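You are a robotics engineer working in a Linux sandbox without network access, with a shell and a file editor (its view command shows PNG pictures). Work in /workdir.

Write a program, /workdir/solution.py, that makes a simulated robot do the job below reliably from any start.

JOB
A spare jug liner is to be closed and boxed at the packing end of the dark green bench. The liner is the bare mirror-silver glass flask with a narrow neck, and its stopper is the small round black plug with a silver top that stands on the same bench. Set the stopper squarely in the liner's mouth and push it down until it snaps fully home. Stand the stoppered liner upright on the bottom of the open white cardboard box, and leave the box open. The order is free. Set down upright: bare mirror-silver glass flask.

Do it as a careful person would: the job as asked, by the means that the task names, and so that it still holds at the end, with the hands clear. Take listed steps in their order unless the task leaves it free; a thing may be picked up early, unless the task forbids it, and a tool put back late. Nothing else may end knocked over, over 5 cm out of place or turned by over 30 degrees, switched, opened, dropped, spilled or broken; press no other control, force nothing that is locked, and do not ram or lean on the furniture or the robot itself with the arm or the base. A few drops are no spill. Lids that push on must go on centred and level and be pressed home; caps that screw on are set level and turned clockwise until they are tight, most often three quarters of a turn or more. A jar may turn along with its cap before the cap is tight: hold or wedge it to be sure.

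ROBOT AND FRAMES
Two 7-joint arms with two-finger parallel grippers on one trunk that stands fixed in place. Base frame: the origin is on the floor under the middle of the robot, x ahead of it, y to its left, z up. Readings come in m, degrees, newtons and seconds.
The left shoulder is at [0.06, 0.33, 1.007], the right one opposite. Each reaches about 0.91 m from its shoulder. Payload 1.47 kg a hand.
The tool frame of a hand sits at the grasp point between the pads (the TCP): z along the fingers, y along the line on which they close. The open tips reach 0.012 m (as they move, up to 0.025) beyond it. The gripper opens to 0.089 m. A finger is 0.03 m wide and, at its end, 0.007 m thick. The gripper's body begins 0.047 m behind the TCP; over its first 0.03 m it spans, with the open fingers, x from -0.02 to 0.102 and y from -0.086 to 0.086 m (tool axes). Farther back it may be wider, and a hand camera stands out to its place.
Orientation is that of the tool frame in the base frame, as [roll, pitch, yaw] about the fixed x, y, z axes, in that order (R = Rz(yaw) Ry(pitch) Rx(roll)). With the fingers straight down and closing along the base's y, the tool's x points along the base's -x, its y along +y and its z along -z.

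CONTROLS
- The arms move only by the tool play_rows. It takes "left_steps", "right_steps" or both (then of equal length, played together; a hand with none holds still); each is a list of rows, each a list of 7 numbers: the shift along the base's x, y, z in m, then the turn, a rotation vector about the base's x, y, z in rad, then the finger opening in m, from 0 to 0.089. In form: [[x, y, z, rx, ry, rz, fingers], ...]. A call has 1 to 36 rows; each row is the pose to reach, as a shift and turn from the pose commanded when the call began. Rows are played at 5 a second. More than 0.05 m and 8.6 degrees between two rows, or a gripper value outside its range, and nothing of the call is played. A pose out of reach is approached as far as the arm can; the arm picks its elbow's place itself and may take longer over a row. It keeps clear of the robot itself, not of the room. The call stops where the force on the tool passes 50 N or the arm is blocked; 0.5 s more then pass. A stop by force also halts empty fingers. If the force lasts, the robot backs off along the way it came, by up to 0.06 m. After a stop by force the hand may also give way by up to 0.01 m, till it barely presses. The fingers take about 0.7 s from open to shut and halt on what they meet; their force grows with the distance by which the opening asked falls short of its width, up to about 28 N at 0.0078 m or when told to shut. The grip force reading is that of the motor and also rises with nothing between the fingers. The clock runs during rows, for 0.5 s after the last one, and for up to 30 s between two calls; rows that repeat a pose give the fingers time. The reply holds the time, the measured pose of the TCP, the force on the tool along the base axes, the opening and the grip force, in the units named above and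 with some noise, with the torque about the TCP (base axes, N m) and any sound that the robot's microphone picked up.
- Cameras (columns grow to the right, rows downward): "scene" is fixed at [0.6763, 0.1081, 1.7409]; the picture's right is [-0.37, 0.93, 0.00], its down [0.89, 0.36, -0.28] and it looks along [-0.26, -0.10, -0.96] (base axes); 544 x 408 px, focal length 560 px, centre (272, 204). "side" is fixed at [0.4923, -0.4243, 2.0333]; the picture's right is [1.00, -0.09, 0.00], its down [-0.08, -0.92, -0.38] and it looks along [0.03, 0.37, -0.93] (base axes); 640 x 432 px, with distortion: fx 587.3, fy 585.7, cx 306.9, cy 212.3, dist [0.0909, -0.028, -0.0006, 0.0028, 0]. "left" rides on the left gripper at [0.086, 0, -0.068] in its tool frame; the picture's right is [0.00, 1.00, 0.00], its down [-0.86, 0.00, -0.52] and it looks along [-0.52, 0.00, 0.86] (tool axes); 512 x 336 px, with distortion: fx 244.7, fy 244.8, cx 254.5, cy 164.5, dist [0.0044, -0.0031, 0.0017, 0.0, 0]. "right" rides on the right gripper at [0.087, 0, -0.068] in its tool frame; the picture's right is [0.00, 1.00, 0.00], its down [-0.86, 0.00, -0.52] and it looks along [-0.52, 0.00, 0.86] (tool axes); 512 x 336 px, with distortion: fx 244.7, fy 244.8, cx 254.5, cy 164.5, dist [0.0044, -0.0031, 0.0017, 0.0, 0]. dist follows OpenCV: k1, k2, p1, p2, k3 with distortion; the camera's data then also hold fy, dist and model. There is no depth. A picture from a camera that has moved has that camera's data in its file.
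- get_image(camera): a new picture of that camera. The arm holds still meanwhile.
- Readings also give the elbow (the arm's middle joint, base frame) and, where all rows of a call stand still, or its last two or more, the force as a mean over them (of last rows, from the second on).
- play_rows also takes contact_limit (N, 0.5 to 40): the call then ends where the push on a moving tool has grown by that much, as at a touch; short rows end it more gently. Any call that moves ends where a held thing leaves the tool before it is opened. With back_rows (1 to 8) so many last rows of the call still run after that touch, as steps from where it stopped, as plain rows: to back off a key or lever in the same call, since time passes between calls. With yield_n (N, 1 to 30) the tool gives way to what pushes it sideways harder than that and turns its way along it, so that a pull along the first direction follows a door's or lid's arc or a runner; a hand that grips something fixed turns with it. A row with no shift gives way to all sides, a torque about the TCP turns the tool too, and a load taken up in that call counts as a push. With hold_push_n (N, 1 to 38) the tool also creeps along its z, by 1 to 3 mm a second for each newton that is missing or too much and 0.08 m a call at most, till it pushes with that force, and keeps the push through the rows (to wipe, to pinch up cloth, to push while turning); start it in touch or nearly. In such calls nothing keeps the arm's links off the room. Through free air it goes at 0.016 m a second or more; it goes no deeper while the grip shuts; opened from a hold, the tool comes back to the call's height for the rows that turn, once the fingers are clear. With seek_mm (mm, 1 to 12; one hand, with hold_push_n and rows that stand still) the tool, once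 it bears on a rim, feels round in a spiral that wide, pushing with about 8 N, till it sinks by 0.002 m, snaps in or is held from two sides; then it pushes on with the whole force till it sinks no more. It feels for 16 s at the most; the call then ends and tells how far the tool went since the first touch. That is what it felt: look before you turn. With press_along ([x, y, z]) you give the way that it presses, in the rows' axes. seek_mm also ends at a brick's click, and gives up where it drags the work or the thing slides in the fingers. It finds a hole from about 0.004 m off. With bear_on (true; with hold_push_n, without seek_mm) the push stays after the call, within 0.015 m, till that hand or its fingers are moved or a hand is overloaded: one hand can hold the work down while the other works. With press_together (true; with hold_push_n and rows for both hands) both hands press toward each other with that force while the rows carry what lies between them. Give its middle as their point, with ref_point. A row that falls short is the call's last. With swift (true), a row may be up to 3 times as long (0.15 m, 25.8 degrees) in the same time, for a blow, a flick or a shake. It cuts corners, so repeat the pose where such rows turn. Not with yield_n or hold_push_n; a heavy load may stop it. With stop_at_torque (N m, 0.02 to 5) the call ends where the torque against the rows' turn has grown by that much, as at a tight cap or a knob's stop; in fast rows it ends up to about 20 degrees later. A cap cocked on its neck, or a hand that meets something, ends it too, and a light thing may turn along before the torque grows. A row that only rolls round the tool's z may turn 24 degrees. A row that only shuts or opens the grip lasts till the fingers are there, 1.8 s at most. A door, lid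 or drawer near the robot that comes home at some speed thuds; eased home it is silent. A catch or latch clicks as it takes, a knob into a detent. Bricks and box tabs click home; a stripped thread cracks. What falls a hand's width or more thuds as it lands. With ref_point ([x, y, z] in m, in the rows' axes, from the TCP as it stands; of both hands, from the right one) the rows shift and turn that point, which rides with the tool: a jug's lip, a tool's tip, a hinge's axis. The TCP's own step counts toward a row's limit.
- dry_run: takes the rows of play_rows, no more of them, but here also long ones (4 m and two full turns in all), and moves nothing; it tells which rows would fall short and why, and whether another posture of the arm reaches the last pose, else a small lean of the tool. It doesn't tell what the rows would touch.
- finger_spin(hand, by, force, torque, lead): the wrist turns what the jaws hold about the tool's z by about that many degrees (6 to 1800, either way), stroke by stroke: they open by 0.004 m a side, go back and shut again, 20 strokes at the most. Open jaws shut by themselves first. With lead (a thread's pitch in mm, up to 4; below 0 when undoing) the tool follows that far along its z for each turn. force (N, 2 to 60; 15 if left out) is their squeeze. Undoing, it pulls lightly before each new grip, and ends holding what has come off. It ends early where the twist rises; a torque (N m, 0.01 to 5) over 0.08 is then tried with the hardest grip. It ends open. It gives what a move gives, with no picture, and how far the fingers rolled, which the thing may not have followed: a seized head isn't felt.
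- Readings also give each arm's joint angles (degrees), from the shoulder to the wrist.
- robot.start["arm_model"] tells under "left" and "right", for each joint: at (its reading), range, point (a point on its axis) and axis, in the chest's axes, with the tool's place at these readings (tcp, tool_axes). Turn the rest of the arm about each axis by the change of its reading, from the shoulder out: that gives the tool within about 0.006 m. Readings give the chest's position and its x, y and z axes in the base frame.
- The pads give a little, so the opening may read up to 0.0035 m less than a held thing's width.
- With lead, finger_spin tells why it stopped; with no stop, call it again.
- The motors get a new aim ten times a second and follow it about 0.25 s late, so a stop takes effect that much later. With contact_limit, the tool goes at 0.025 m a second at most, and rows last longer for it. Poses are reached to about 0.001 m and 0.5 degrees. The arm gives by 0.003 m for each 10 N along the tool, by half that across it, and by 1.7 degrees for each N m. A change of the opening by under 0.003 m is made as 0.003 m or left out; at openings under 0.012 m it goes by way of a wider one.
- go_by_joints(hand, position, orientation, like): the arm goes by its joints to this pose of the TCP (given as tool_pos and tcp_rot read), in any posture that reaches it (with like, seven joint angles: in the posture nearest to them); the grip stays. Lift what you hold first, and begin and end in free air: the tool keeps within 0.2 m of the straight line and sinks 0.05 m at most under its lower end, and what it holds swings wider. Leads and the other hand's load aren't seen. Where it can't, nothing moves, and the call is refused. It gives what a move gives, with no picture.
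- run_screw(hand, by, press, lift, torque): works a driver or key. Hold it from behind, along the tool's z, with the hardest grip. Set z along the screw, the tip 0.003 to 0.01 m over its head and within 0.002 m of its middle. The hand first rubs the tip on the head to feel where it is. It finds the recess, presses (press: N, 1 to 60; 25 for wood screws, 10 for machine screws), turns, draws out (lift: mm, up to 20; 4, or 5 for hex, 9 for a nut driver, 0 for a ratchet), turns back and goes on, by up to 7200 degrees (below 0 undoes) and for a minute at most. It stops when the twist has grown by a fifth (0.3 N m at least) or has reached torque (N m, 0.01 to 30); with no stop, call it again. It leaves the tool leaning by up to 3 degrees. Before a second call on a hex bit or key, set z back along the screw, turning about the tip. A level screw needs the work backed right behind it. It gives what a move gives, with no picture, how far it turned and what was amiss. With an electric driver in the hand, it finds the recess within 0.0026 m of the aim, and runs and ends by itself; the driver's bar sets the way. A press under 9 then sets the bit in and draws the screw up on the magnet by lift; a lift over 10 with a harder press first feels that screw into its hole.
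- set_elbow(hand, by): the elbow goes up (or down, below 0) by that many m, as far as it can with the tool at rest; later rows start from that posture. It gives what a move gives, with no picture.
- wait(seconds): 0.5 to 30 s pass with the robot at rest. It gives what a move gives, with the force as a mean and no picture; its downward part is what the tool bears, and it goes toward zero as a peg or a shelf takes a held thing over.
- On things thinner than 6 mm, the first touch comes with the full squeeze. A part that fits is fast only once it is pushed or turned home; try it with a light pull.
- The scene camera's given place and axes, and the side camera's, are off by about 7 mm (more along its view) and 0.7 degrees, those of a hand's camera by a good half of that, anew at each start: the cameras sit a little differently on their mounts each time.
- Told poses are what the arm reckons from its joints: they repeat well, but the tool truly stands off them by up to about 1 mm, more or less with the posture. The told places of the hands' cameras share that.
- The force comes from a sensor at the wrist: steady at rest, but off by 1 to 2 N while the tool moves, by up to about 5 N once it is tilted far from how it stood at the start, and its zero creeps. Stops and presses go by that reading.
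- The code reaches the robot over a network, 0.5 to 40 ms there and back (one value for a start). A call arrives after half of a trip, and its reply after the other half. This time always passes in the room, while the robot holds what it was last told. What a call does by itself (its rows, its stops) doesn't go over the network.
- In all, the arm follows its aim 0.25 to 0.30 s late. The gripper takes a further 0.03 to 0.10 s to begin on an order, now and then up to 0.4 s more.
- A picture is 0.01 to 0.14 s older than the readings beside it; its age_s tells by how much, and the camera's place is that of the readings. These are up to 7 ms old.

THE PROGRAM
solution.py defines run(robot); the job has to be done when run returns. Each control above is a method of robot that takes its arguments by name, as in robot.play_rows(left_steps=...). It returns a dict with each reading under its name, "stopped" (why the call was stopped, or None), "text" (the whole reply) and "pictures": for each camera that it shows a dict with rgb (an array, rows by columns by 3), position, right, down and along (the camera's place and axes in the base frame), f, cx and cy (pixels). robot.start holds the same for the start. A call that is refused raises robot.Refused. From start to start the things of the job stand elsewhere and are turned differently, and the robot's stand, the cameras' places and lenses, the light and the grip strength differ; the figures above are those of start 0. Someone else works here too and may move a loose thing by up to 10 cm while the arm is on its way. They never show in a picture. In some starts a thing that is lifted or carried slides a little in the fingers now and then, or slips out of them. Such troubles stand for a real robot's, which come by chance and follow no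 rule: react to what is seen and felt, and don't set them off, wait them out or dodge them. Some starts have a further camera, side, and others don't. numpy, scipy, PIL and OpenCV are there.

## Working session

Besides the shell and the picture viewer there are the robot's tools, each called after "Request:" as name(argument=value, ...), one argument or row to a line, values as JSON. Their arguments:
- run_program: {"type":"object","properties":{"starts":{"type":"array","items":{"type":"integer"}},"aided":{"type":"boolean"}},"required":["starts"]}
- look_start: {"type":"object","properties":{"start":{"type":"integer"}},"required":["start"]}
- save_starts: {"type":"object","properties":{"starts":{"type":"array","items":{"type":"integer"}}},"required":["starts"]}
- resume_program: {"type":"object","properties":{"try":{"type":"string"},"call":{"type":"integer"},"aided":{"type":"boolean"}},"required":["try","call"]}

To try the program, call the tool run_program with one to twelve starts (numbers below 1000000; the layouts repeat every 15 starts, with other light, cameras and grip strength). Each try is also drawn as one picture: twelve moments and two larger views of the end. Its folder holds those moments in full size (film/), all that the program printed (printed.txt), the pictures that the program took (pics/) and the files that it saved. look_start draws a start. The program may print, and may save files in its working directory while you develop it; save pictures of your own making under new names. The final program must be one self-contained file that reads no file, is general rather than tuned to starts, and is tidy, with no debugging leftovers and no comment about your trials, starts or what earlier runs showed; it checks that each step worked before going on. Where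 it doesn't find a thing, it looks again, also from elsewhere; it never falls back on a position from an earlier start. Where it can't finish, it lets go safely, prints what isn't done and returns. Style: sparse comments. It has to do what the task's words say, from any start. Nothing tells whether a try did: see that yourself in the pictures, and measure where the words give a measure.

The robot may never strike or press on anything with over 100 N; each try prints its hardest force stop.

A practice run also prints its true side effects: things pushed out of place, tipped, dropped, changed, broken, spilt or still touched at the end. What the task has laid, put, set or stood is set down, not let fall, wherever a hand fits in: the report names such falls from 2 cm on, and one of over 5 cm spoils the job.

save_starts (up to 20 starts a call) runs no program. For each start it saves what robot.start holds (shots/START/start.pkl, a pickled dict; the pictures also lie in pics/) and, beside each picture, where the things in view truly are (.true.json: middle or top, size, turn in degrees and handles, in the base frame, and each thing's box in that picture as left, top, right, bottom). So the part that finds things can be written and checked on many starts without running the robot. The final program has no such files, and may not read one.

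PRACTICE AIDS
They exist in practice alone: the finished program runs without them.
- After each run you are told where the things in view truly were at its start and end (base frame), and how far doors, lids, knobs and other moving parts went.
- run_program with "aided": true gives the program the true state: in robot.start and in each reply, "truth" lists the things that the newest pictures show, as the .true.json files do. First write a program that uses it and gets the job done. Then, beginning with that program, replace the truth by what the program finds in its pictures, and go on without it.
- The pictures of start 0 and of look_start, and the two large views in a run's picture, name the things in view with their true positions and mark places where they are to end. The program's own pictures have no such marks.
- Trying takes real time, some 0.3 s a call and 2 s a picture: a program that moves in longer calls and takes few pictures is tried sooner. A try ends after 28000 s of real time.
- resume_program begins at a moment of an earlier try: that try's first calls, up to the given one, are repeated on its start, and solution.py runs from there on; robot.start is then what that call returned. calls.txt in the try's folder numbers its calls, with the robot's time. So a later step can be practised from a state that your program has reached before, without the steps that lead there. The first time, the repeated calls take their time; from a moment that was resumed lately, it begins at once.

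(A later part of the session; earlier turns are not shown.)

Request:
run_program(
  starts=[131,132,133,134,135,136,137,138,139,140,141,142],
)

```text
start 131: the program ran to its end; ended at 186 s after 97 calls; force stops 0; side effects: none; picture: runs/083_start131/film.png
truly, at the start (base frame, m): bare glass liner middle [0.546, -0.02, 0.825], turned 167.0 degrees; gift box top [0.646, -0.279, 0.753], turned 81.0 degrees; jug box back flap middle [0.558, -0.265, 1.002], turned to 25.0 degrees (shut -90.0, open 35.0); jug box left flap middle [0.627, -0.394, 0.993], turned to 40.0 degrees (shut -90.0, open 40.0); jug box right flap middle [0.665, -0.164, 0.993], turned to 40.0 degrees (shut -90.0, open 40.0); jug stopper middle [0.6, 0.19, 0.777], turned -90.0 degrees; jug box middle [0.646, -0.279, 0.859], turned 81.0 degrees; jug box front flap middle [0.739, -0.294, 0.998], turned to 35.0 degrees (shut -90.0, open 35.0); silicone seal ring middle [0.748, 0.331, 0.922], turned -127.0 degrees; vacuum jug middle [0.743, 0.316, 0.852], turned 70.0 degrees; leak test card middle [0.73, 0.15, 0.75], turned -93.0 degrees; vacuum jug's liner middle [0.748, 0.331, 0.844], turned -127.0 degrees
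truly, at the end (base frame, m): bare glass liner middle [0.645, -0.278, 0.828], turned 64.0 degrees; jug box back flap middle [0.558, -0.265, 1.002], turned to 25.0 degrees (shut -90.0, open 35.0); jug box left flap middle [0.627, -0.394, 0.993], turned to 40.0 degrees (shut -90.0, open 40.0); jug stopper middle [0.645, -0.278, 0.919], turned 148.0 degrees; jug box right flap middle [0.665, -0.164, 0.993], turned to 40.0 degrees (shut -90.0, open 40.0); jug box front flap middle [0.739, -0.294, 0.998], turned to 35.0 degrees (shut -90.0, open 35.0); jug box middle [0.646, -0.279, 0.859], turned 81.0 degrees
truly, parts that move: jug box back flap turns from -90 (shut) to 35 (open) degrees: 25 at the start, 25 to 25 on the way, 25 at the end; jug box left flap turns from -90 (shut) to 40 (open) degrees: 40 at the start, 40 to 40 on the way, 40 at the end; jug box right flap turns from -90 (shut) to 40 (open) degrees: 40 at the start, 40 to 40 on the way, 40 at the end; jug box front flap turns from -90 (shut) to 35 (open) degrees: 35 at the start, 35 to 35 on the way, 35 at the end
Done: the stoppered liner stands upright in the open box.

start 132: the program ran to its end; ended at 186 s after 96 calls; force stops 0; side effects: none; picture: runs/083_start132/film.png
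truly, at the start (base frame, m): bare glass liner middle [0.564, 0.005, 0.825], turned 118.0 degrees; gift box top [0.617, -0.202, 0.753], turned 161.0 degrees; jug box right flap middle [0.507, -0.165, 0.993], turned to 40.0 degrees (shut -90.0, open 40.0); jug box back flap middle [0.588, -0.286, 1.002], turned to 25.0 degrees (shut -90.0, open 35.0); jug box front flap middle [0.647, -0.113, 0.998], turned to 35.0 degrees (shut -90.0, open 35.0); jug box middle [0.617, -0.202, 0.859], turned 161.0 degrees; jug box left flap middle [0.727, -0.24, 0.993], turned to 40.0 degrees (shut -90.0, open 40.0); jug stopper middle [0.6, 0.14, 0.777], turned -90.0 degrees
truly, at the end (base frame, m): bare glass liner middle [0.617, -0.201, 0.828], turned -173.0 degrees; gift box top [0.617, -0.202, 0.753], turned 161.0 degrees; jug box right flap middle [0.507, -0.165, 0.993], turned to 40.0 degrees (shut -90.0, open 40.0); jug box back flap middle [0.588, -0.286, 1.002], turned to 25.0 degrees (shut -90.0, open 35.0); jug stopper middle [0.617, -0.201, 0.919], turned -34.0 degrees; jug box front flap middle [0.647, -0.113, 0.998], turned to 35.0 degrees (shut -90.0, open 35.0); jug box left flap middle [0.727, -0.24, 0.993], turned to 40.0 degrees (shut -90.0, open 40.0); jug box middle [0.617, -0.202, 0.859], turned 161.0 degrees; silicone seal ring middle [0.699, 0.428, 0.923], turned 50.0 degrees
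truly, parts that move: jug box right flap turns from -90 (shut) to 40 (open) degrees: 40 at the start, 40 to 40 on the way, 40 at the end; jug box back flap turns from -90 (shut) to 35 (open) degrees: 25 at the start, 25 to 25 on the way, 25 at the end; jug box front flap turns from -90 (shut) to 35 (open) degrees: 35 at the start, 35 to 35 on the way, 35 at the end; jug box left flap turns from -90 (shut) to 40 (open) degrees: 40 at the start, 40 to 40 on the way, 40 at the end
Done: the stoppered liner stands upright in the open box.

start 133: the program ran to its end; ended at 153 s after 84 calls; force stops 0; side effects: none; picture: runs/083_start133/film.png
truly, at the start (base frame, m): bare glass liner middle [0.6, -0.054, 0.825], turned -125.0 degrees; gift box top [0.598, -0.309, 0.753], turned -133.0 degrees; jug box front flap middle [0.529, -0.245, 0.998], turned to 35.0 degrees (shut -90.0, open 35.0); jug box right flap middle [0.518, -0.394, 0.993], turned to 40.0 degrees (shut -90.0, open 40.0); jug box left flap middle [0.678, -0.224, 0.993], turned to 40.0 degrees (shut -90.0, open 40.0); jug box back flap middle [0.662, -0.37, 1.002], turned to 25.0 degrees (shut -90.0, open 35.0); jug box middle [0.598, -0.309, 0.859], turned -133.0 degrees; jug stopper middle [0.55, 0.14, 0.777], turned -90.0 degrees; silicone seal ring middle [0.698, 0.281, 0.922], turned -127.0 degrees; vacuum jug middle [0.693, 0.266, 0.852], turned 70.0 degrees
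truly, at the end (base frame, m): bare glass liner middle [0.6, -0.311, 0.828], turned -149.0 degrees; gift box top [0.598, -0.309, 0.753], turned -133.0 degrees; jug box right flap middle [0.518, -0.394, 0.993], turned to 40.0 degrees (shut -90.0, open 40.0); jug box front flap middle [0.529, -0.245, 0.998], turned to 35.0 degrees (shut -90.0, open 35.0); jug stopper middle [0.6, -0.311, 0.919], turned -116.0 degrees; jug box back flap middle [0.662, -0.37, 1.002], turned to 25.0 degrees (shut -90.0, open 35.0); jug box left flap middle [0.678, -0.224, 0.993], turned to 40.0 degrees (shut -90.0, open 40.0); silicone seal ring middle [0.649, 0.428, 0.923], turned 50.0 degrees; jug box middle [0.598, -0.309, 0.859], turned -133.0 degrees; silicone seal ring middle [0.698, 0.281, 0.922], turned -127.0 degrees; vacuum jug middle [0.658, 0.415, 0.852], turned 125.0 degrees
truly, parts that move: jug box front flap turns from -90 (shut) to 35 (open) degrees: 35 at the start, 35 to 35 on the way, 35 at the end; jug box right flap turns from -90 (shut) to 40 (open) degrees: 40 at the start, 40 to 40 on the way, 40 at the end; jug box left flap turns from -90 (shut) to 40 (open) degrees: 40 at the start, 40 to 40 on the way, 40 at the end; jug box back flap turns from -90 (shut) to 35 (open) degrees: 25 at the start, 25 to 25 on the way, 25 at the end
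Done: the stoppered liner stands upright in the open box.

start 134: the program ran to its end; ended at 186 s after 94 calls; force stops 0; side effects: none; picture: runs/083_start134/film.png
truly, at the start (base frame, m): bare glass liner middle [0.601, 0.069, 0.825], turned -100.0 degrees; gift box top [0.689, -0.237, 0.753], turned 180.0 degrees; jug box right flap middle [0.572, -0.237, 0.993], turned to 40.0 degrees (shut -90.0, open 40.0); jug box front flap middle [0.689, -0.143, 0.998], turned to 35.0 degrees (shut -90.0, open 35.0); jug box back flap middle [0.688, -0.326, 1.002], turned to 25.0 degrees (shut -90.0, open 35.0); jug stopper middle [0.6, 0.19, 0.777], turned -90.0 degrees; jug box middle [0.689, -0.237, 0.859], turned 180.0 degrees
truly, at the end (base frame, m): bare glass liner middle [0.692, -0.236, 0.828], turned -53.0 degrees; jug box right flap middle [0.572, -0.237, 0.993], turned to 40.0 degrees (shut -90.0, open 40.0); jug box back flap middle [0.688, -0.326, 1.002], turned to 25.0 degrees (shut -90.0, open 35.0); jug box front flap middle [0.689, -0.143, 0.998], turned to 35.0 degrees (shut -90.0, open 35.0); jug stopper middle [0.692, -0.236, 0.919], turned -39.0 degrees
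truly, parts that move: jug box right flap turns from -90 (shut) to 40 (open) degrees: 40 at the start, 40 to 40 on the way, 40 at the end; jug box front flap turns from -90 (shut) to 35 (open) degrees: 35 at the start, 35 to 35 on the way, 35 at the end; jug box back flap turns from -90 (shut) to 35 (open) degrees: 25 at the start, 25 to 25 on the way, 25 at the end; jug box left flap turns from -90 (shut) to 40 (open) degrees: 40 at the start, 40 to 40 on the way, 40 at the end
Done: the stoppered liner stands upright in the open box.

start 135: the program ran to its end; ended at 179 s after 93 calls; force stops 0; side effects: none; picture: runs/083_start135/film.png
truly, at the start (base frame, m): bare glass liner middle [0.611, 0.119, 0.825], turned -22.0 degrees; gift box top [0.606, -0.138, 0.753], turned 128.0 degrees; jug box back flap middle [0.536, -0.193, 1.002], turned to 25.0 degrees (shut -90.0, open 35.0); jug box right flap middle [0.534, -0.047, 0.993], turned to 40.0 degrees (shut -90.0, open 40.0); jug box front flap middle [0.68, -0.08, 0.998], turned to 35.0 degrees (shut -90.0, open 35.0); jug box left flap middle [0.678, -0.23, 0.993], turned to 40.0 degrees (shut -90.0, open 40.0); jug box middle [0.606, -0.138, 0.859], turned 128.0 degrees; jug stopper middle [0.6, 0.24, 0.777], turned -90.0 degrees
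truly, at the end (base frame, m): bare glass liner middle [0.606, -0.141, 0.828], turned 18.0 degrees; gift box top [0.606, -0.138, 0.753], turned 128.0 degrees; jug box back flap middle [0.536, -0.193, 1.002], turned to 25.0 degrees (shut -90.0, open 35.0); jug box right flap middle [0.534, -0.047, 0.993], turned to 40.0 degrees (shut -90.0, open 40.0); jug box left flap middle [0.678, -0.23, 0.993], turned to 40.0 degrees (shut -90.0, open 40.0); jug stopper middle [0.606, -0.141, 0.919], turned -46.0 degrees
truly, parts that move: jug box back flap turns from -90 (shut) to 35 (open) degrees: 25 at the start, 25 to 25 on the way, 25 at the end; jug box right flap turns from -90 (shut) to 40 (open) degrees: 40 at the start, 40 to 40 on the way, 40 at the end; jug box front flap turns from -90 (shut) to 35 (open) degrees: 35 at the start, 35 to 35 on the way, 35 at the end; jug box left flap turns from -90 (shut) to 40 (open) degrees: 40 at the start, 40 to 40 on the way, 40 at the end
Done: the stoppered liner stands upright in the open box.

start 136: the program ran to its end; ended at 185 s after 97 calls; force stops 0; side effects: none; picture: runs/083_start136/film.png
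truly, at the start (base frame, m): bare glass liner middle [0.608, 0.018, 0.825], turned -176.0 degrees; gift box top [0.693, -0.263, 0.753], turned -120.0 degrees; jug box front flap middle [0.611, -0.216, 0.998], turned to 35.0 degrees (shut -90.0, open 35.0); jug box right flap middle [0.635, -0.364, 0.993], turned to 40.0 degrees (shut -90.0, open 40.0); jug box left flap middle [0.751, -0.162, 0.993], turned to 40.0 degrees (shut -90.0, open 40.0); jug box middle [0.693, -0.263, 0.859], turned -120.0 degrees; jug box back flap middle [0.77, -0.307, 1.002], turned to 25.0 degrees (shut -90.0, open 35.0); jug stopper middle [0.6, 0.14, 0.777], turned -90.0 degrees
truly, at the end (base frame, m): bare glass liner middle [0.693, -0.264, 0.828], turned -171.0 degrees; gift box top [0.693, -0.263, 0.753], turned -120.0 degrees; jug box front flap middle [0.611, -0.216, 0.998], turned to 35.0 degrees (shut -90.0, open 35.0); jug box right flap middle [0.635, -0.364, 0.993], turned to 40.0 degrees (shut -90.0, open 40.0); jug stopper middle [0.693, -0.264, 0.919], turned -81.0 degrees; silicone seal ring middle [0.699, 0.428, 0.923], turned 50.0 degrees
truly, parts that move: jug box front flap turns from -90 (shut) to 35 (open) degrees: 35 at the start, 35 to 35 on the way, 35 at the end; jug box right flap turns from -90 (shut) to 40 (open) degrees: 40 at the start, 40 to 40 on the way, 40 at the end; jug box left flap turns from -90 (shut) to 40 (open) degrees: 40 at the start, 40 to 40 on the way, 40 at the end; jug box back flap turns from -90 (shut) to 35 (open) degrees: 25 at the start, 25 to 25 on the way, 25 at the end
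Done: the stoppered liner stands upright in the open box.

start 137: the program ran to its end; ended at 184 s after 103 calls; force stops 0; side effects: none; picture: runs/083_start137/film.png
truly, at the start (base frame, m): bare glass liner middle [0.552, 0.036, 0.825], turned -81.0 degrees; gift box top [0.685, -0.228, 0.753], turned 160.0 degrees; jug box right flap middle [0.575, -0.189, 0.993], turned to 40.0 degrees (shut -90.0, open 40.0); jug box back flap middle [0.655, -0.312, 1.002], turned to 25.0 degrees (shut -90.0, open 35.0); jug box front flap middle [0.717, -0.139, 0.998], turned to 35.0 degrees (shut -90.0, open 35.0); jug box middle [0.685, -0.228, 0.859], turned 160.0 degrees; jug box left flap middle [0.795, -0.267, 0.993], turned to 40.0 degrees (shut -90.0, open 40.0); jug stopper middle [0.6, 0.24, 0.777], turned -90.0 degrees
truly, at the end (base frame, m): bare glass liner middle [0.682, -0.228, 0.828], turned 147.0 degrees; gift box top [0.685, -0.228, 0.753], turned 160.0 degrees; jug box right flap middle [0.575, -0.189, 0.993], turned to 40.0 degrees (shut -90.0, open 40.0); jug box back flap middle [0.655, -0.312, 1.002], turned to 25.0 degrees (shut -90.0, open 35.0); jug stopper middle [0.682, -0.228, 0.919], turned 147.0 degrees
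truly, parts that move: jug box right flap turns from -90 (shut) to 40 (open) degrees: 40 at the start, 40 to 40 on the way, 40 at the end; jug box back flap turns from -90 (shut) to 35 (open) degrees: 25 at the start, 25 to 25 on the way, 25 at the end; jug box front flap turns from -90 (shut) to 35 (open) degrees: 35 at the start, 35 to 35 on the way, 35 at the end; jug box left flap turns from -90 (shut) to 40 (open) degrees: 40 at the start, 40 to 40 on the way, 40 at the end
Done: the stoppered liner stands upright in the open box.

start 138: the program ran to its end; ended at 174 s after 94 calls; force stops 0; side effects: none; picture: runs/083_start138/film.png
truly, at the start (base frame, m): bare glass liner middle [0.576, 0.051, 0.825], turned -152.0 degrees; gift box top [0.596, -0.22, 0.753], turned -74.0 degrees; jug box left flap middle [0.564, -0.108, 0.993], turned to 40.0 degrees (shut -90.0, open 40.0); jug box front flap middle [0.505, -0.246, 0.998], turned to 35.0 degrees (shut -90.0, open 35.0); jug box back flap middle [0.681, -0.196, 1.002], turned to 25.0 degrees (shut -90.0, open 35.0); jug box middle [0.596, -0.22, 0.859], turned -74.0 degrees; jug box right flap middle [0.628, -0.332, 0.993], turned to 40.0 degrees (shut -90.0, open 40.0); jug stopper middle [0.6, 0.19, 0.777], turned -90.0 degrees
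truly, at the end (base frame, m): bare glass liner middle [0.597, -0.222, 0.828], turned -132.0 degrees; gift box top [0.596, -0.22, 0.753], turned -74.0 degrees; jug box front flap middle [0.505, -0.246, 0.998], turned to 35.0 degrees (shut -90.0, open 35.0); jug box right flap middle [0.628, -0.332, 0.993], turned to 40.0 degrees (shut -90.0, open 40.0); jug box left flap middle [0.564, -0.108, 0.993], turned to 40.0 degrees (shut -90.0, open 40.0); jug stopper middle [0.597, -0.222, 0.919], turned -54.0 degrees; jug box back flap middle [0.681, -0.196, 1.002], turned to 25.0 degrees (shut -90.0, open 35.0); jug box middle [0.596, -0.22, 0.859], turned -74.0 degrees
truly, parts that move: jug box left flap turns from -90 (shut) to 40 (open) degrees: 40 at the start, 40 to 40 on the way, 40 at the end; jug box front flap turns from -90 (shut) to 35 (open) degrees: 35 at the start, 35 to 35 on the way, 35 at the end; jug box back flap turns from -90 (shut) to 35 (open) degrees: 25 at the start, 25 to 25 on the way, 25 at the end; jug box right flap turns from -90 (shut) to 40 (open) degrees: 40 at the start, 40 to 40 on the way, 40 at the end
Done: the stoppered liner stands upright in the open box.

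start 139: the program ran to its end; ended at 196 s after 95 calls; force stops 0; side effects: none; picture: runs/083_start139/film.png
truly, at the start (base frame, m): bare glass liner middle [0.565, 0.014, 0.825], turned 3.0 degrees; gift box top [0.538, -0.24, 0.753], turned -70.0 degrees; jug box left flap middle [0.498, -0.13, 0.993], turned to 40.0 degrees (shut -90.0, open 40.0); jug box front flap middle [0.45, -0.272, 0.998], turned to 35.0 degrees (shut -90.0, open 35.0); jug box back flap middle [0.621, -0.21, 1.002], turned to 25.0 degrees (shut -90.0, open 35.0); jug box middle [0.538, -0.24, 0.859], turned -70.0 degrees; jug box right flap middle [0.578, -0.35, 0.993], turned to 40.0 degrees (shut -90.0, open 40.0); jug stopper middle [0.55, 0.19, 0.777], turned -90.0 degrees; silicone seal ring middle [0.698, 0.331, 0.922], turned -127.0 degrees; vacuum jug middle [0.693, 0.316, 0.852], turned 70.0 degrees; vacuum jug's liner middle [0.698, 0.331, 0.844], turned -127.0 degrees; silicone seal ring middle [0.649, 0.478, 0.923], turned 50.0 degrees; leak test card middle [0.68, 0.15, 0.75], turned -93.0 degrees; vacuum jug middle [0.658, 0.465, 0.852], turned 125.0 degrees; vacuum jug's liner middle [0.649, 0.478, 0.845], turned 50.0 degrees; jug base middle [0.698, 0.331, 0.759], turned 70.0 degrees
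truly, at the end (base frame, m): bare glass liner middle [0.537, -0.238, 0.828], turned 115.0 degrees; gift box top [0.538, -0.24, 0.753], turned -70.0 degrees; jug box front flap middle [0.45, -0.272, 0.998], turned to 35.0 degrees (shut -90.0, open 35.0); jug box right flap middle [0.578, -0.349, 0.993], turned to 40.0 degrees (shut -90.0, open 40.0); jug box left flap middle [0.498, -0.13, 0.993], turned to 40.0 degrees (shut -90.0, open 40.0); jug stopper middle [0.537, -0.238, 0.919], turned 38.0 degrees; jug box back flap middle [0.621, -0.209, 1.002], turned to 25.0 degrees (shut -90.0, open 35.0); jug box middle [0.538, -0.24, 0.859], turned -70.0 degrees; silicone seal ring middle [0.649, 0.478, 0.923], turned 50.0 degrees; silicone seal ring middle [0.698, 0.331, 0.922], turned -127.0 degrees
truly, parts that move: jug box left flap turns from -90 (shut) to 40 (open) degrees: 40 at the start, 40 to 40 on the way, 40 at the end; jug box front flap turns from -90 (shut) to 35 (open) degrees: 35 at the start, 35 to 35 on the way, 35 at the end; jug box back flap turns from -90 (shut) to 35 (open) degrees: 25 at the start, 25 to 25 on the way, 25 at the end; jug box right flap turns from -90 (shut) to 40 (open) degrees: 40 at the start, 40 to 40 on the way, 40 at the end
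Done: the stoppered liner stands upright in the open box.

start 140: the program ran to its end; ended at 338 s after 172 calls; force stops 0; side effects: none; picture: runs/083_start140/film.png
truly, at the start (base frame, m): bare glass liner middle [0.511, -0.023, 0.825], turned -88.0 degrees; gift box top [0.549, -0.223, 0.753], turned -61.0 degrees; jug box front flap middle [0.466, -0.268, 0.998], turned to 35.0 degrees (shut -90.0, open 35.0); jug box left flap middle [0.493, -0.121, 0.993], turned to 40.0 degrees (shut -90.0, open 40.0); jug box back flap middle [0.627, -0.181, 1.002], turned to 25.0 degrees (shut -90.0, open 35.0); jug box right flap middle [0.605, -0.325, 0.993], turned to 40.0 degrees (shut -90.0, open 40.0); jug box middle [0.549, -0.223, 0.859], turned -61.0 degrees; jug stopper middle [0.55, 0.14, 0.777], turned -90.0 degrees; silicone seal ring middle [0.698, 0.281, 0.922], turned -127.0 degrees; vacuum jug middle [0.693, 0.266, 0.852], turned 70.0 degrees; silicone seal ring middle [0.649, 0.428, 0.923], turned 50.0 degrees; vacuum jug's liner middle [0.698, 0.281, 0.844], turned -127.0 degrees
truly, at the end (base frame, m): bare glass liner middle [0.549, -0.223, 0.828], turned -6.0 degrees; gift box top [0.549, -0.223, 0.753], turned -61.0 degrees; jug box front flap middle [0.466, -0.268, 0.998], turned to 35.0 degrees (shut -90.0, open 35.0); jug box left flap middle [0.493, -0.121, 0.993], turned to 40.0 degrees (shut -90.0, open 40.0); jug box right flap middle [0.605, -0.325, 0.993], turned to 40.0 degrees (shut -90.0, open 40.0); jug stopper middle [0.549, -0.223, 0.919], turned -62.0 degrees; jug box back flap middle [0.627, -0.18, 1.002], turned to 25.0 degrees (shut -90.0, open 35.0); jug box middle [0.549, -0.223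, 0.859], turned -61.0 degrees; silicone seal ring middle [0.649, 0.428, 0.923], turned 50.0 degrees; silicone seal ring middle [0.698, 0.281, 0.922], turned -127.0 degrees; vacuum jug middle [0.658, 0.415, 0.852], turned 125.0 degrees
truly, parts that move: jug box front flap turns from -90 (shut) to 35 (open) degrees: 35 at the start, 35 to 35 on the way, 35 at the end; jug box left flap turns from -90 (shut) to 40 (open) degrees: 40 at the start, 40 to 40 on the way, 40 at the end; jug box back flap turns from -90 (shut) to 35 (open) degrees: 25 at the start, 25 to 25 on the way, 25 at the end; jug box right flap turns from -90 (shut) to 40 (open) degrees: 40 at the start, 40 to 40 on the way, 40 at the end
Setback: a thing is not where it was seen before.
Setback: the left hand was stopped on its way (None).
Done: the stoppered liner stands upright in the open box.

start 141: the program ran to its end; ended at 178 s after 94 calls; force stops 0; side effects: none; picture: runs/083_start141/film.png
truly, at the start (base frame, m): bare glass liner middle [0.6, 0.027, 0.825], turned -144.0 degrees; gift box top [0.619, -0.216, 0.753], turned -67.0 degrees; jug box left flap middle [0.572, -0.109, 0.993], turned to 40.0 degrees (shut -90.0, open 40.0); jug box front flap middle [0.533, -0.254, 0.998], turned to 35.0 degrees (shut -90.0, open 35.0); jug stopper middle [0.55, 0.24, 0.777], turned -90.0 degrees; jug box back flap middle [0.7, -0.181, 1.002], turned to 25.0 degrees (shut -90.0, open 35.0); silicone seal ring middle [0.698, 0.381, 0.922], turned -127.0 degrees; jug box right flap middle [0.665, -0.323, 0.993], turned to 40.0 degrees (shut -90.0, open 40.0); jug box middle [0.619, -0.216, 0.859], turned -67.0 degrees; vacuum jug middle [0.693, 0.366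, 0.852], turned 70.0 degrees; leak test card middle [0.68, 0.2, 0.75], turned -93.0 degrees; vacuum jug's liner middle [0.698, 0.381, 0.844], turned -127.0 degrees; silicone seal ring middle [0.649, 0.528, 0.923], turned 50.0 degrees
truly, at the end (base frame, m): bare glass liner middle [0.619, -0.215, 0.828], turned -135.0 degrees; jug box front flap middle [0.533, -0.254, 0.998], turned to 35.0 degrees (shut -90.0, open 35.0); jug box left flap middle [0.572, -0.109, 0.993], turned to 40.0 degrees (shut -90.0, open 40.0); jug box right flap middle [0.665, -0.323, 0.993], turned to 40.0 degrees (shut -90.0, open 40.0); jug stopper middle [0.619, -0.215, 0.919], turned -71.0 degrees; jug box back flap middle [0.7, -0.181, 1.002], turned to 25.0 degrees (shut -90.0, open 35.0); silicone seal ring middle [0.698, 0.381, 0.922], turned -127.0 degrees; jug box middle [0.619, -0.216, 0.859], turned -67.0 degrees; silicone seal ring middle [0.649, 0.528, 0.923], turned 50.0 degrees
truly, parts that move: jug box left flap turns from -90 (shut) to 40 (open) degrees: 40 at the start, 40 to 40 on the way, 40 at the end; jug box front flap turns from -90 (shut) to 35 (open) degrees: 35 at the start, 35 to 35 on the way, 35 at the end; jug box back flap turns from -90 (shut) to 35 (open) degrees: 25 at the start, 25 to 25 on the way, 25 at the end; jug box right flap turns from -90 (shut) to 40 (open) degrees: 40 at the start, 40 to 40 on the way, 40 at the end
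Done: the stoppered liner stands upright in the open box.

start 142: the program ran to its end; ended at 188 s after 104 calls; force stops 0; side effects: none; picture: runs/083_start142/film.png
truly, at the start (base frame, m): bare glass liner middle [0.608, -0.06, 0.825], turned 50.0 degrees; gift box top [0.597, -0.315, 0.753], turned -14.0 degrees; jug box left flap middle [0.484, -0.287, 0.993], turned to 40.0 degrees (shut -90.0, open 40.0); jug box back flap middle [0.619, -0.229, 1.002], turned to 25.0 degrees (shut -90.0, open 35.0); jug box front flap middle [0.574, -0.406, 0.998], turned to 35.0 degrees (shut -90.0, open 35.0); jug box right flap middle [0.71, -0.344, 0.993], turned to 40.0 degrees (shut -90.0, open 40.0); jug box middle [0.597, -0.315, 0.859], turned -14.0 degrees; jug stopper middle [0.6, 0.14, 0.777], turned -90.0 degrees; silicone seal ring middle [0.748, 0.281, 0.922], turned -127.0 degrees; vacuum jug middle [0.743, 0.266, 0.852], turned 70.0 degrees; silicone seal ring middle [0.699, 0.428, 0.923], turned 50.0 degrees; vacuum jug's liner middle [0.748, 0.281, 0.844], turned -127.0 degrees; vacuum jug middle [0.708, 0.415, 0.852], turned 125.0 degrees; leak test card middle [0.73, 0.1, 0.75], turned -93.0 degrees; vacuum jug's liner middle [0.699, 0.428, 0.845], turned 50.0 degrees; packing paper middle [0.664, 0.39, 0.75], its own corners [[0.514, 0.57, 0.75], [0.514, 0.21, 0.75], [0.814, 0.21, 0.75], [0.814, 0.57, 0.75]], 100% lying open
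truly, at the end (base frame, m): bare glass liner middle [0.598, -0.316, 0.828], turned 40.0 degrees; jug box left flap middle [0.484, -0.287, 0.993], turned to 40.0 degrees (shut -90.0, open 40.0); jug box front flap middle [0.574, -0.406, 0.998], turned to 35.0 degrees (shut -90.0, open 35.0); jug box back flap middle [0.619, -0.229, 1.002], turned to 25.0 degrees (shut -90.0, open 35.0); jug stopper middle [0.598, -0.316, 0.919], turned -116.0 degrees; jug box middle [0.597, -0.315, 0.859], turned -14.0 degrees; jug box right flap middle [0.71, -0.344, 0.993], turned to 40.0 degrees (shut -90.0, open 40.0); silicone seal ring middle [0.699, 0.428, 0.923], turned 50.0 degrees
truly, parts that move: jug box left flap turns from -90 (shut) to 40 (open) degrees: 40 at the start, 40 to 40 on the way, 40 at the end; jug box back flap turns from -90 (shut) to 35 (open) degrees: 25 at the start, 25 to 25 on the way, 25 at the end; jug box front flap turns from -90 (shut) to 35 (open) degrees: 35 at the start, 35 to 35 on the way, 35 at the end; jug box right flap turns from -90 (shut) to 40 (open) degrees: 40 at the start, 40 to 40 on the way, 40 at the end
Done: the stoppered liner stands upright in the open box.
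```

View /workdir/runs/083_start140/film.png

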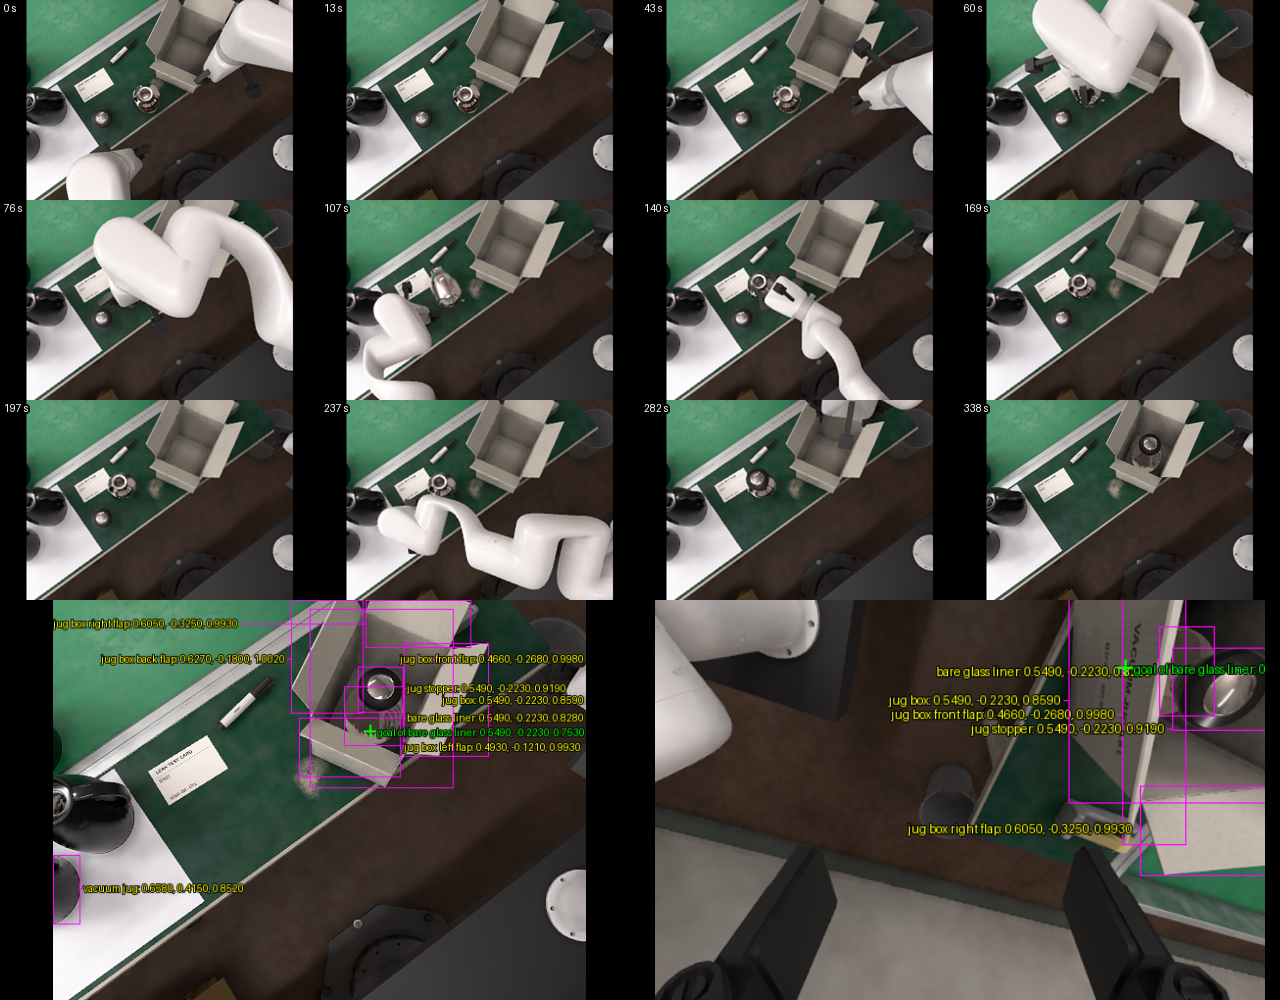

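View /workdir/runs/083_start137/film.png

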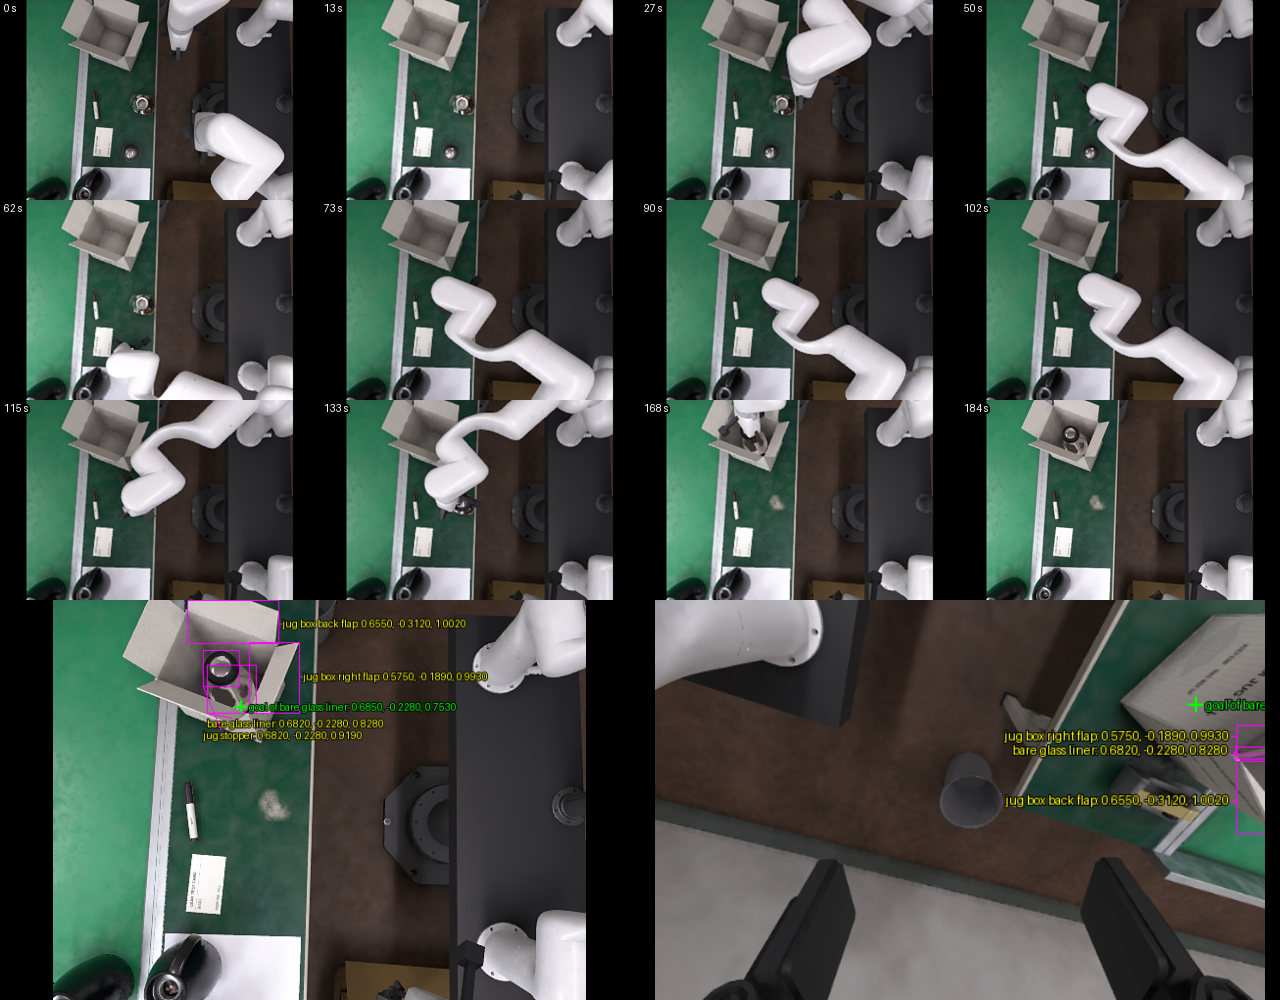

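```bash
cd /workdir; awk '{printf "%s:%s:%s ", $1,$2,substr($4,1,4)}' runs/083_start140/calls.txt | sed 's/:play/p/g; s/:get_/I/g; s/:wait/w/g'
```

```text
1:1.2w 2:2.8p 3:3.9w 4:5.7p 5:8.8p 6:10.2:set_ 7:13.2p 8:13.2I 9:13.3I 10:14.4:set_ 11:17.0p 12:17.0I 13:19.2p 14:19.3I 15:22.1p 16:23.2:set_ 17:26.4p 18:26.4I 19:28.6p 20:28.7I 21:31.1p 22:42.6p 23:46.6p 24:46.6I 25:48.5:set_ 26:54.0p 27:54.0I 28:55.2w 29:56.4w 30:59.0p 31:60.4:set_ 32:63.8p 33:63.8I 34:63.9I 35:66.7p 36:66.7I 37:69.0p 38:69.0I 39:71.8p 40:73.2:set_ 41:76.4p 42:76.4I 43:78.7p 44:78.7I 45:81.2p 46:92.3p 47:92.3I 48:98.4p 49:102.4p 50:102.4I 51:106.6p 52:106.6I 53:110.8p 54:110.8I 55:114.2p 56:114.2I 57:115.4:set_ 58:117.6p 59:117.6I 60:121.1p 61:121.1I 62:122.7:set_ 63:126.5p 64:126.5:dry_ 65:128.1p 66:130.8p 67:132.5p 68:140.3p 69:141.9p 70:143.4p 71:145.2p 72:147.4p 73:151.0p 74:152.5p 75:154.7:set_ 76:159.5p 77:162.8p 78:164.0w 79:165.1w 80:166.3:set_ 81:169.5p 82:169.5I 83:169.6I 84:171.4:set_ 85:174.0p 86:174.0I 87:176.2p 88:176.3I 89:179.1p 90:180.3:set_ 91:183.6p 92:183.6I 93:185.8p 94:185.9I 95:188.3p 96:197.4:set_ 97:200.8p 98:200.8I 99:205.7p 100:205.7I 101:209.8p 102:211.1:set_ 103:215.0p 104:219.0p 105:219.0I 106:220.3:set_ 107:224.9p 108:224.9I 109:230.3p 110:230.3I 111:231.9:set_ 112:234.7p 113:234.7I 114:236.1:set_ 115:237.5p 116:237.5I 117:238.8w 118:241.4p 119:243.2p 120:243.2I 121:245.1p 122:246.2w 123:247.3:set_ 124:251.1p 125:251.1I 126:252.8:set_ 127:254.4p 128:254.4I 129:256.3p 130:256.3I 131:257.6p 132:258.6p 133:261.1p 134:262.2w 135:263.4p 136:264.6p 137:265.7p 138:266.9p 139:268.1p 140:269.2p 141:270.4p 142:272.2p 143:274.3p 144:278.4:set_ 145:281.8p 146:281.8I 147:288.2p 148:288.3I 149:291.5:set_ 150:292.9p 151:292.9I 152:294.5w 153:297.1p 154:298.7p 155:298.7I 156:301.0p 157:302.1w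 158:303.6:set_ 159:310.1p 160:310.2I 161:311.7p 162:321.3p 163:321.3I 164:324.9p 165:326.5p 166:328.7p 167:330.4p 168:330.5I 169:332.3w 170:333.4w 171:335.4p 172:338.0p 
```

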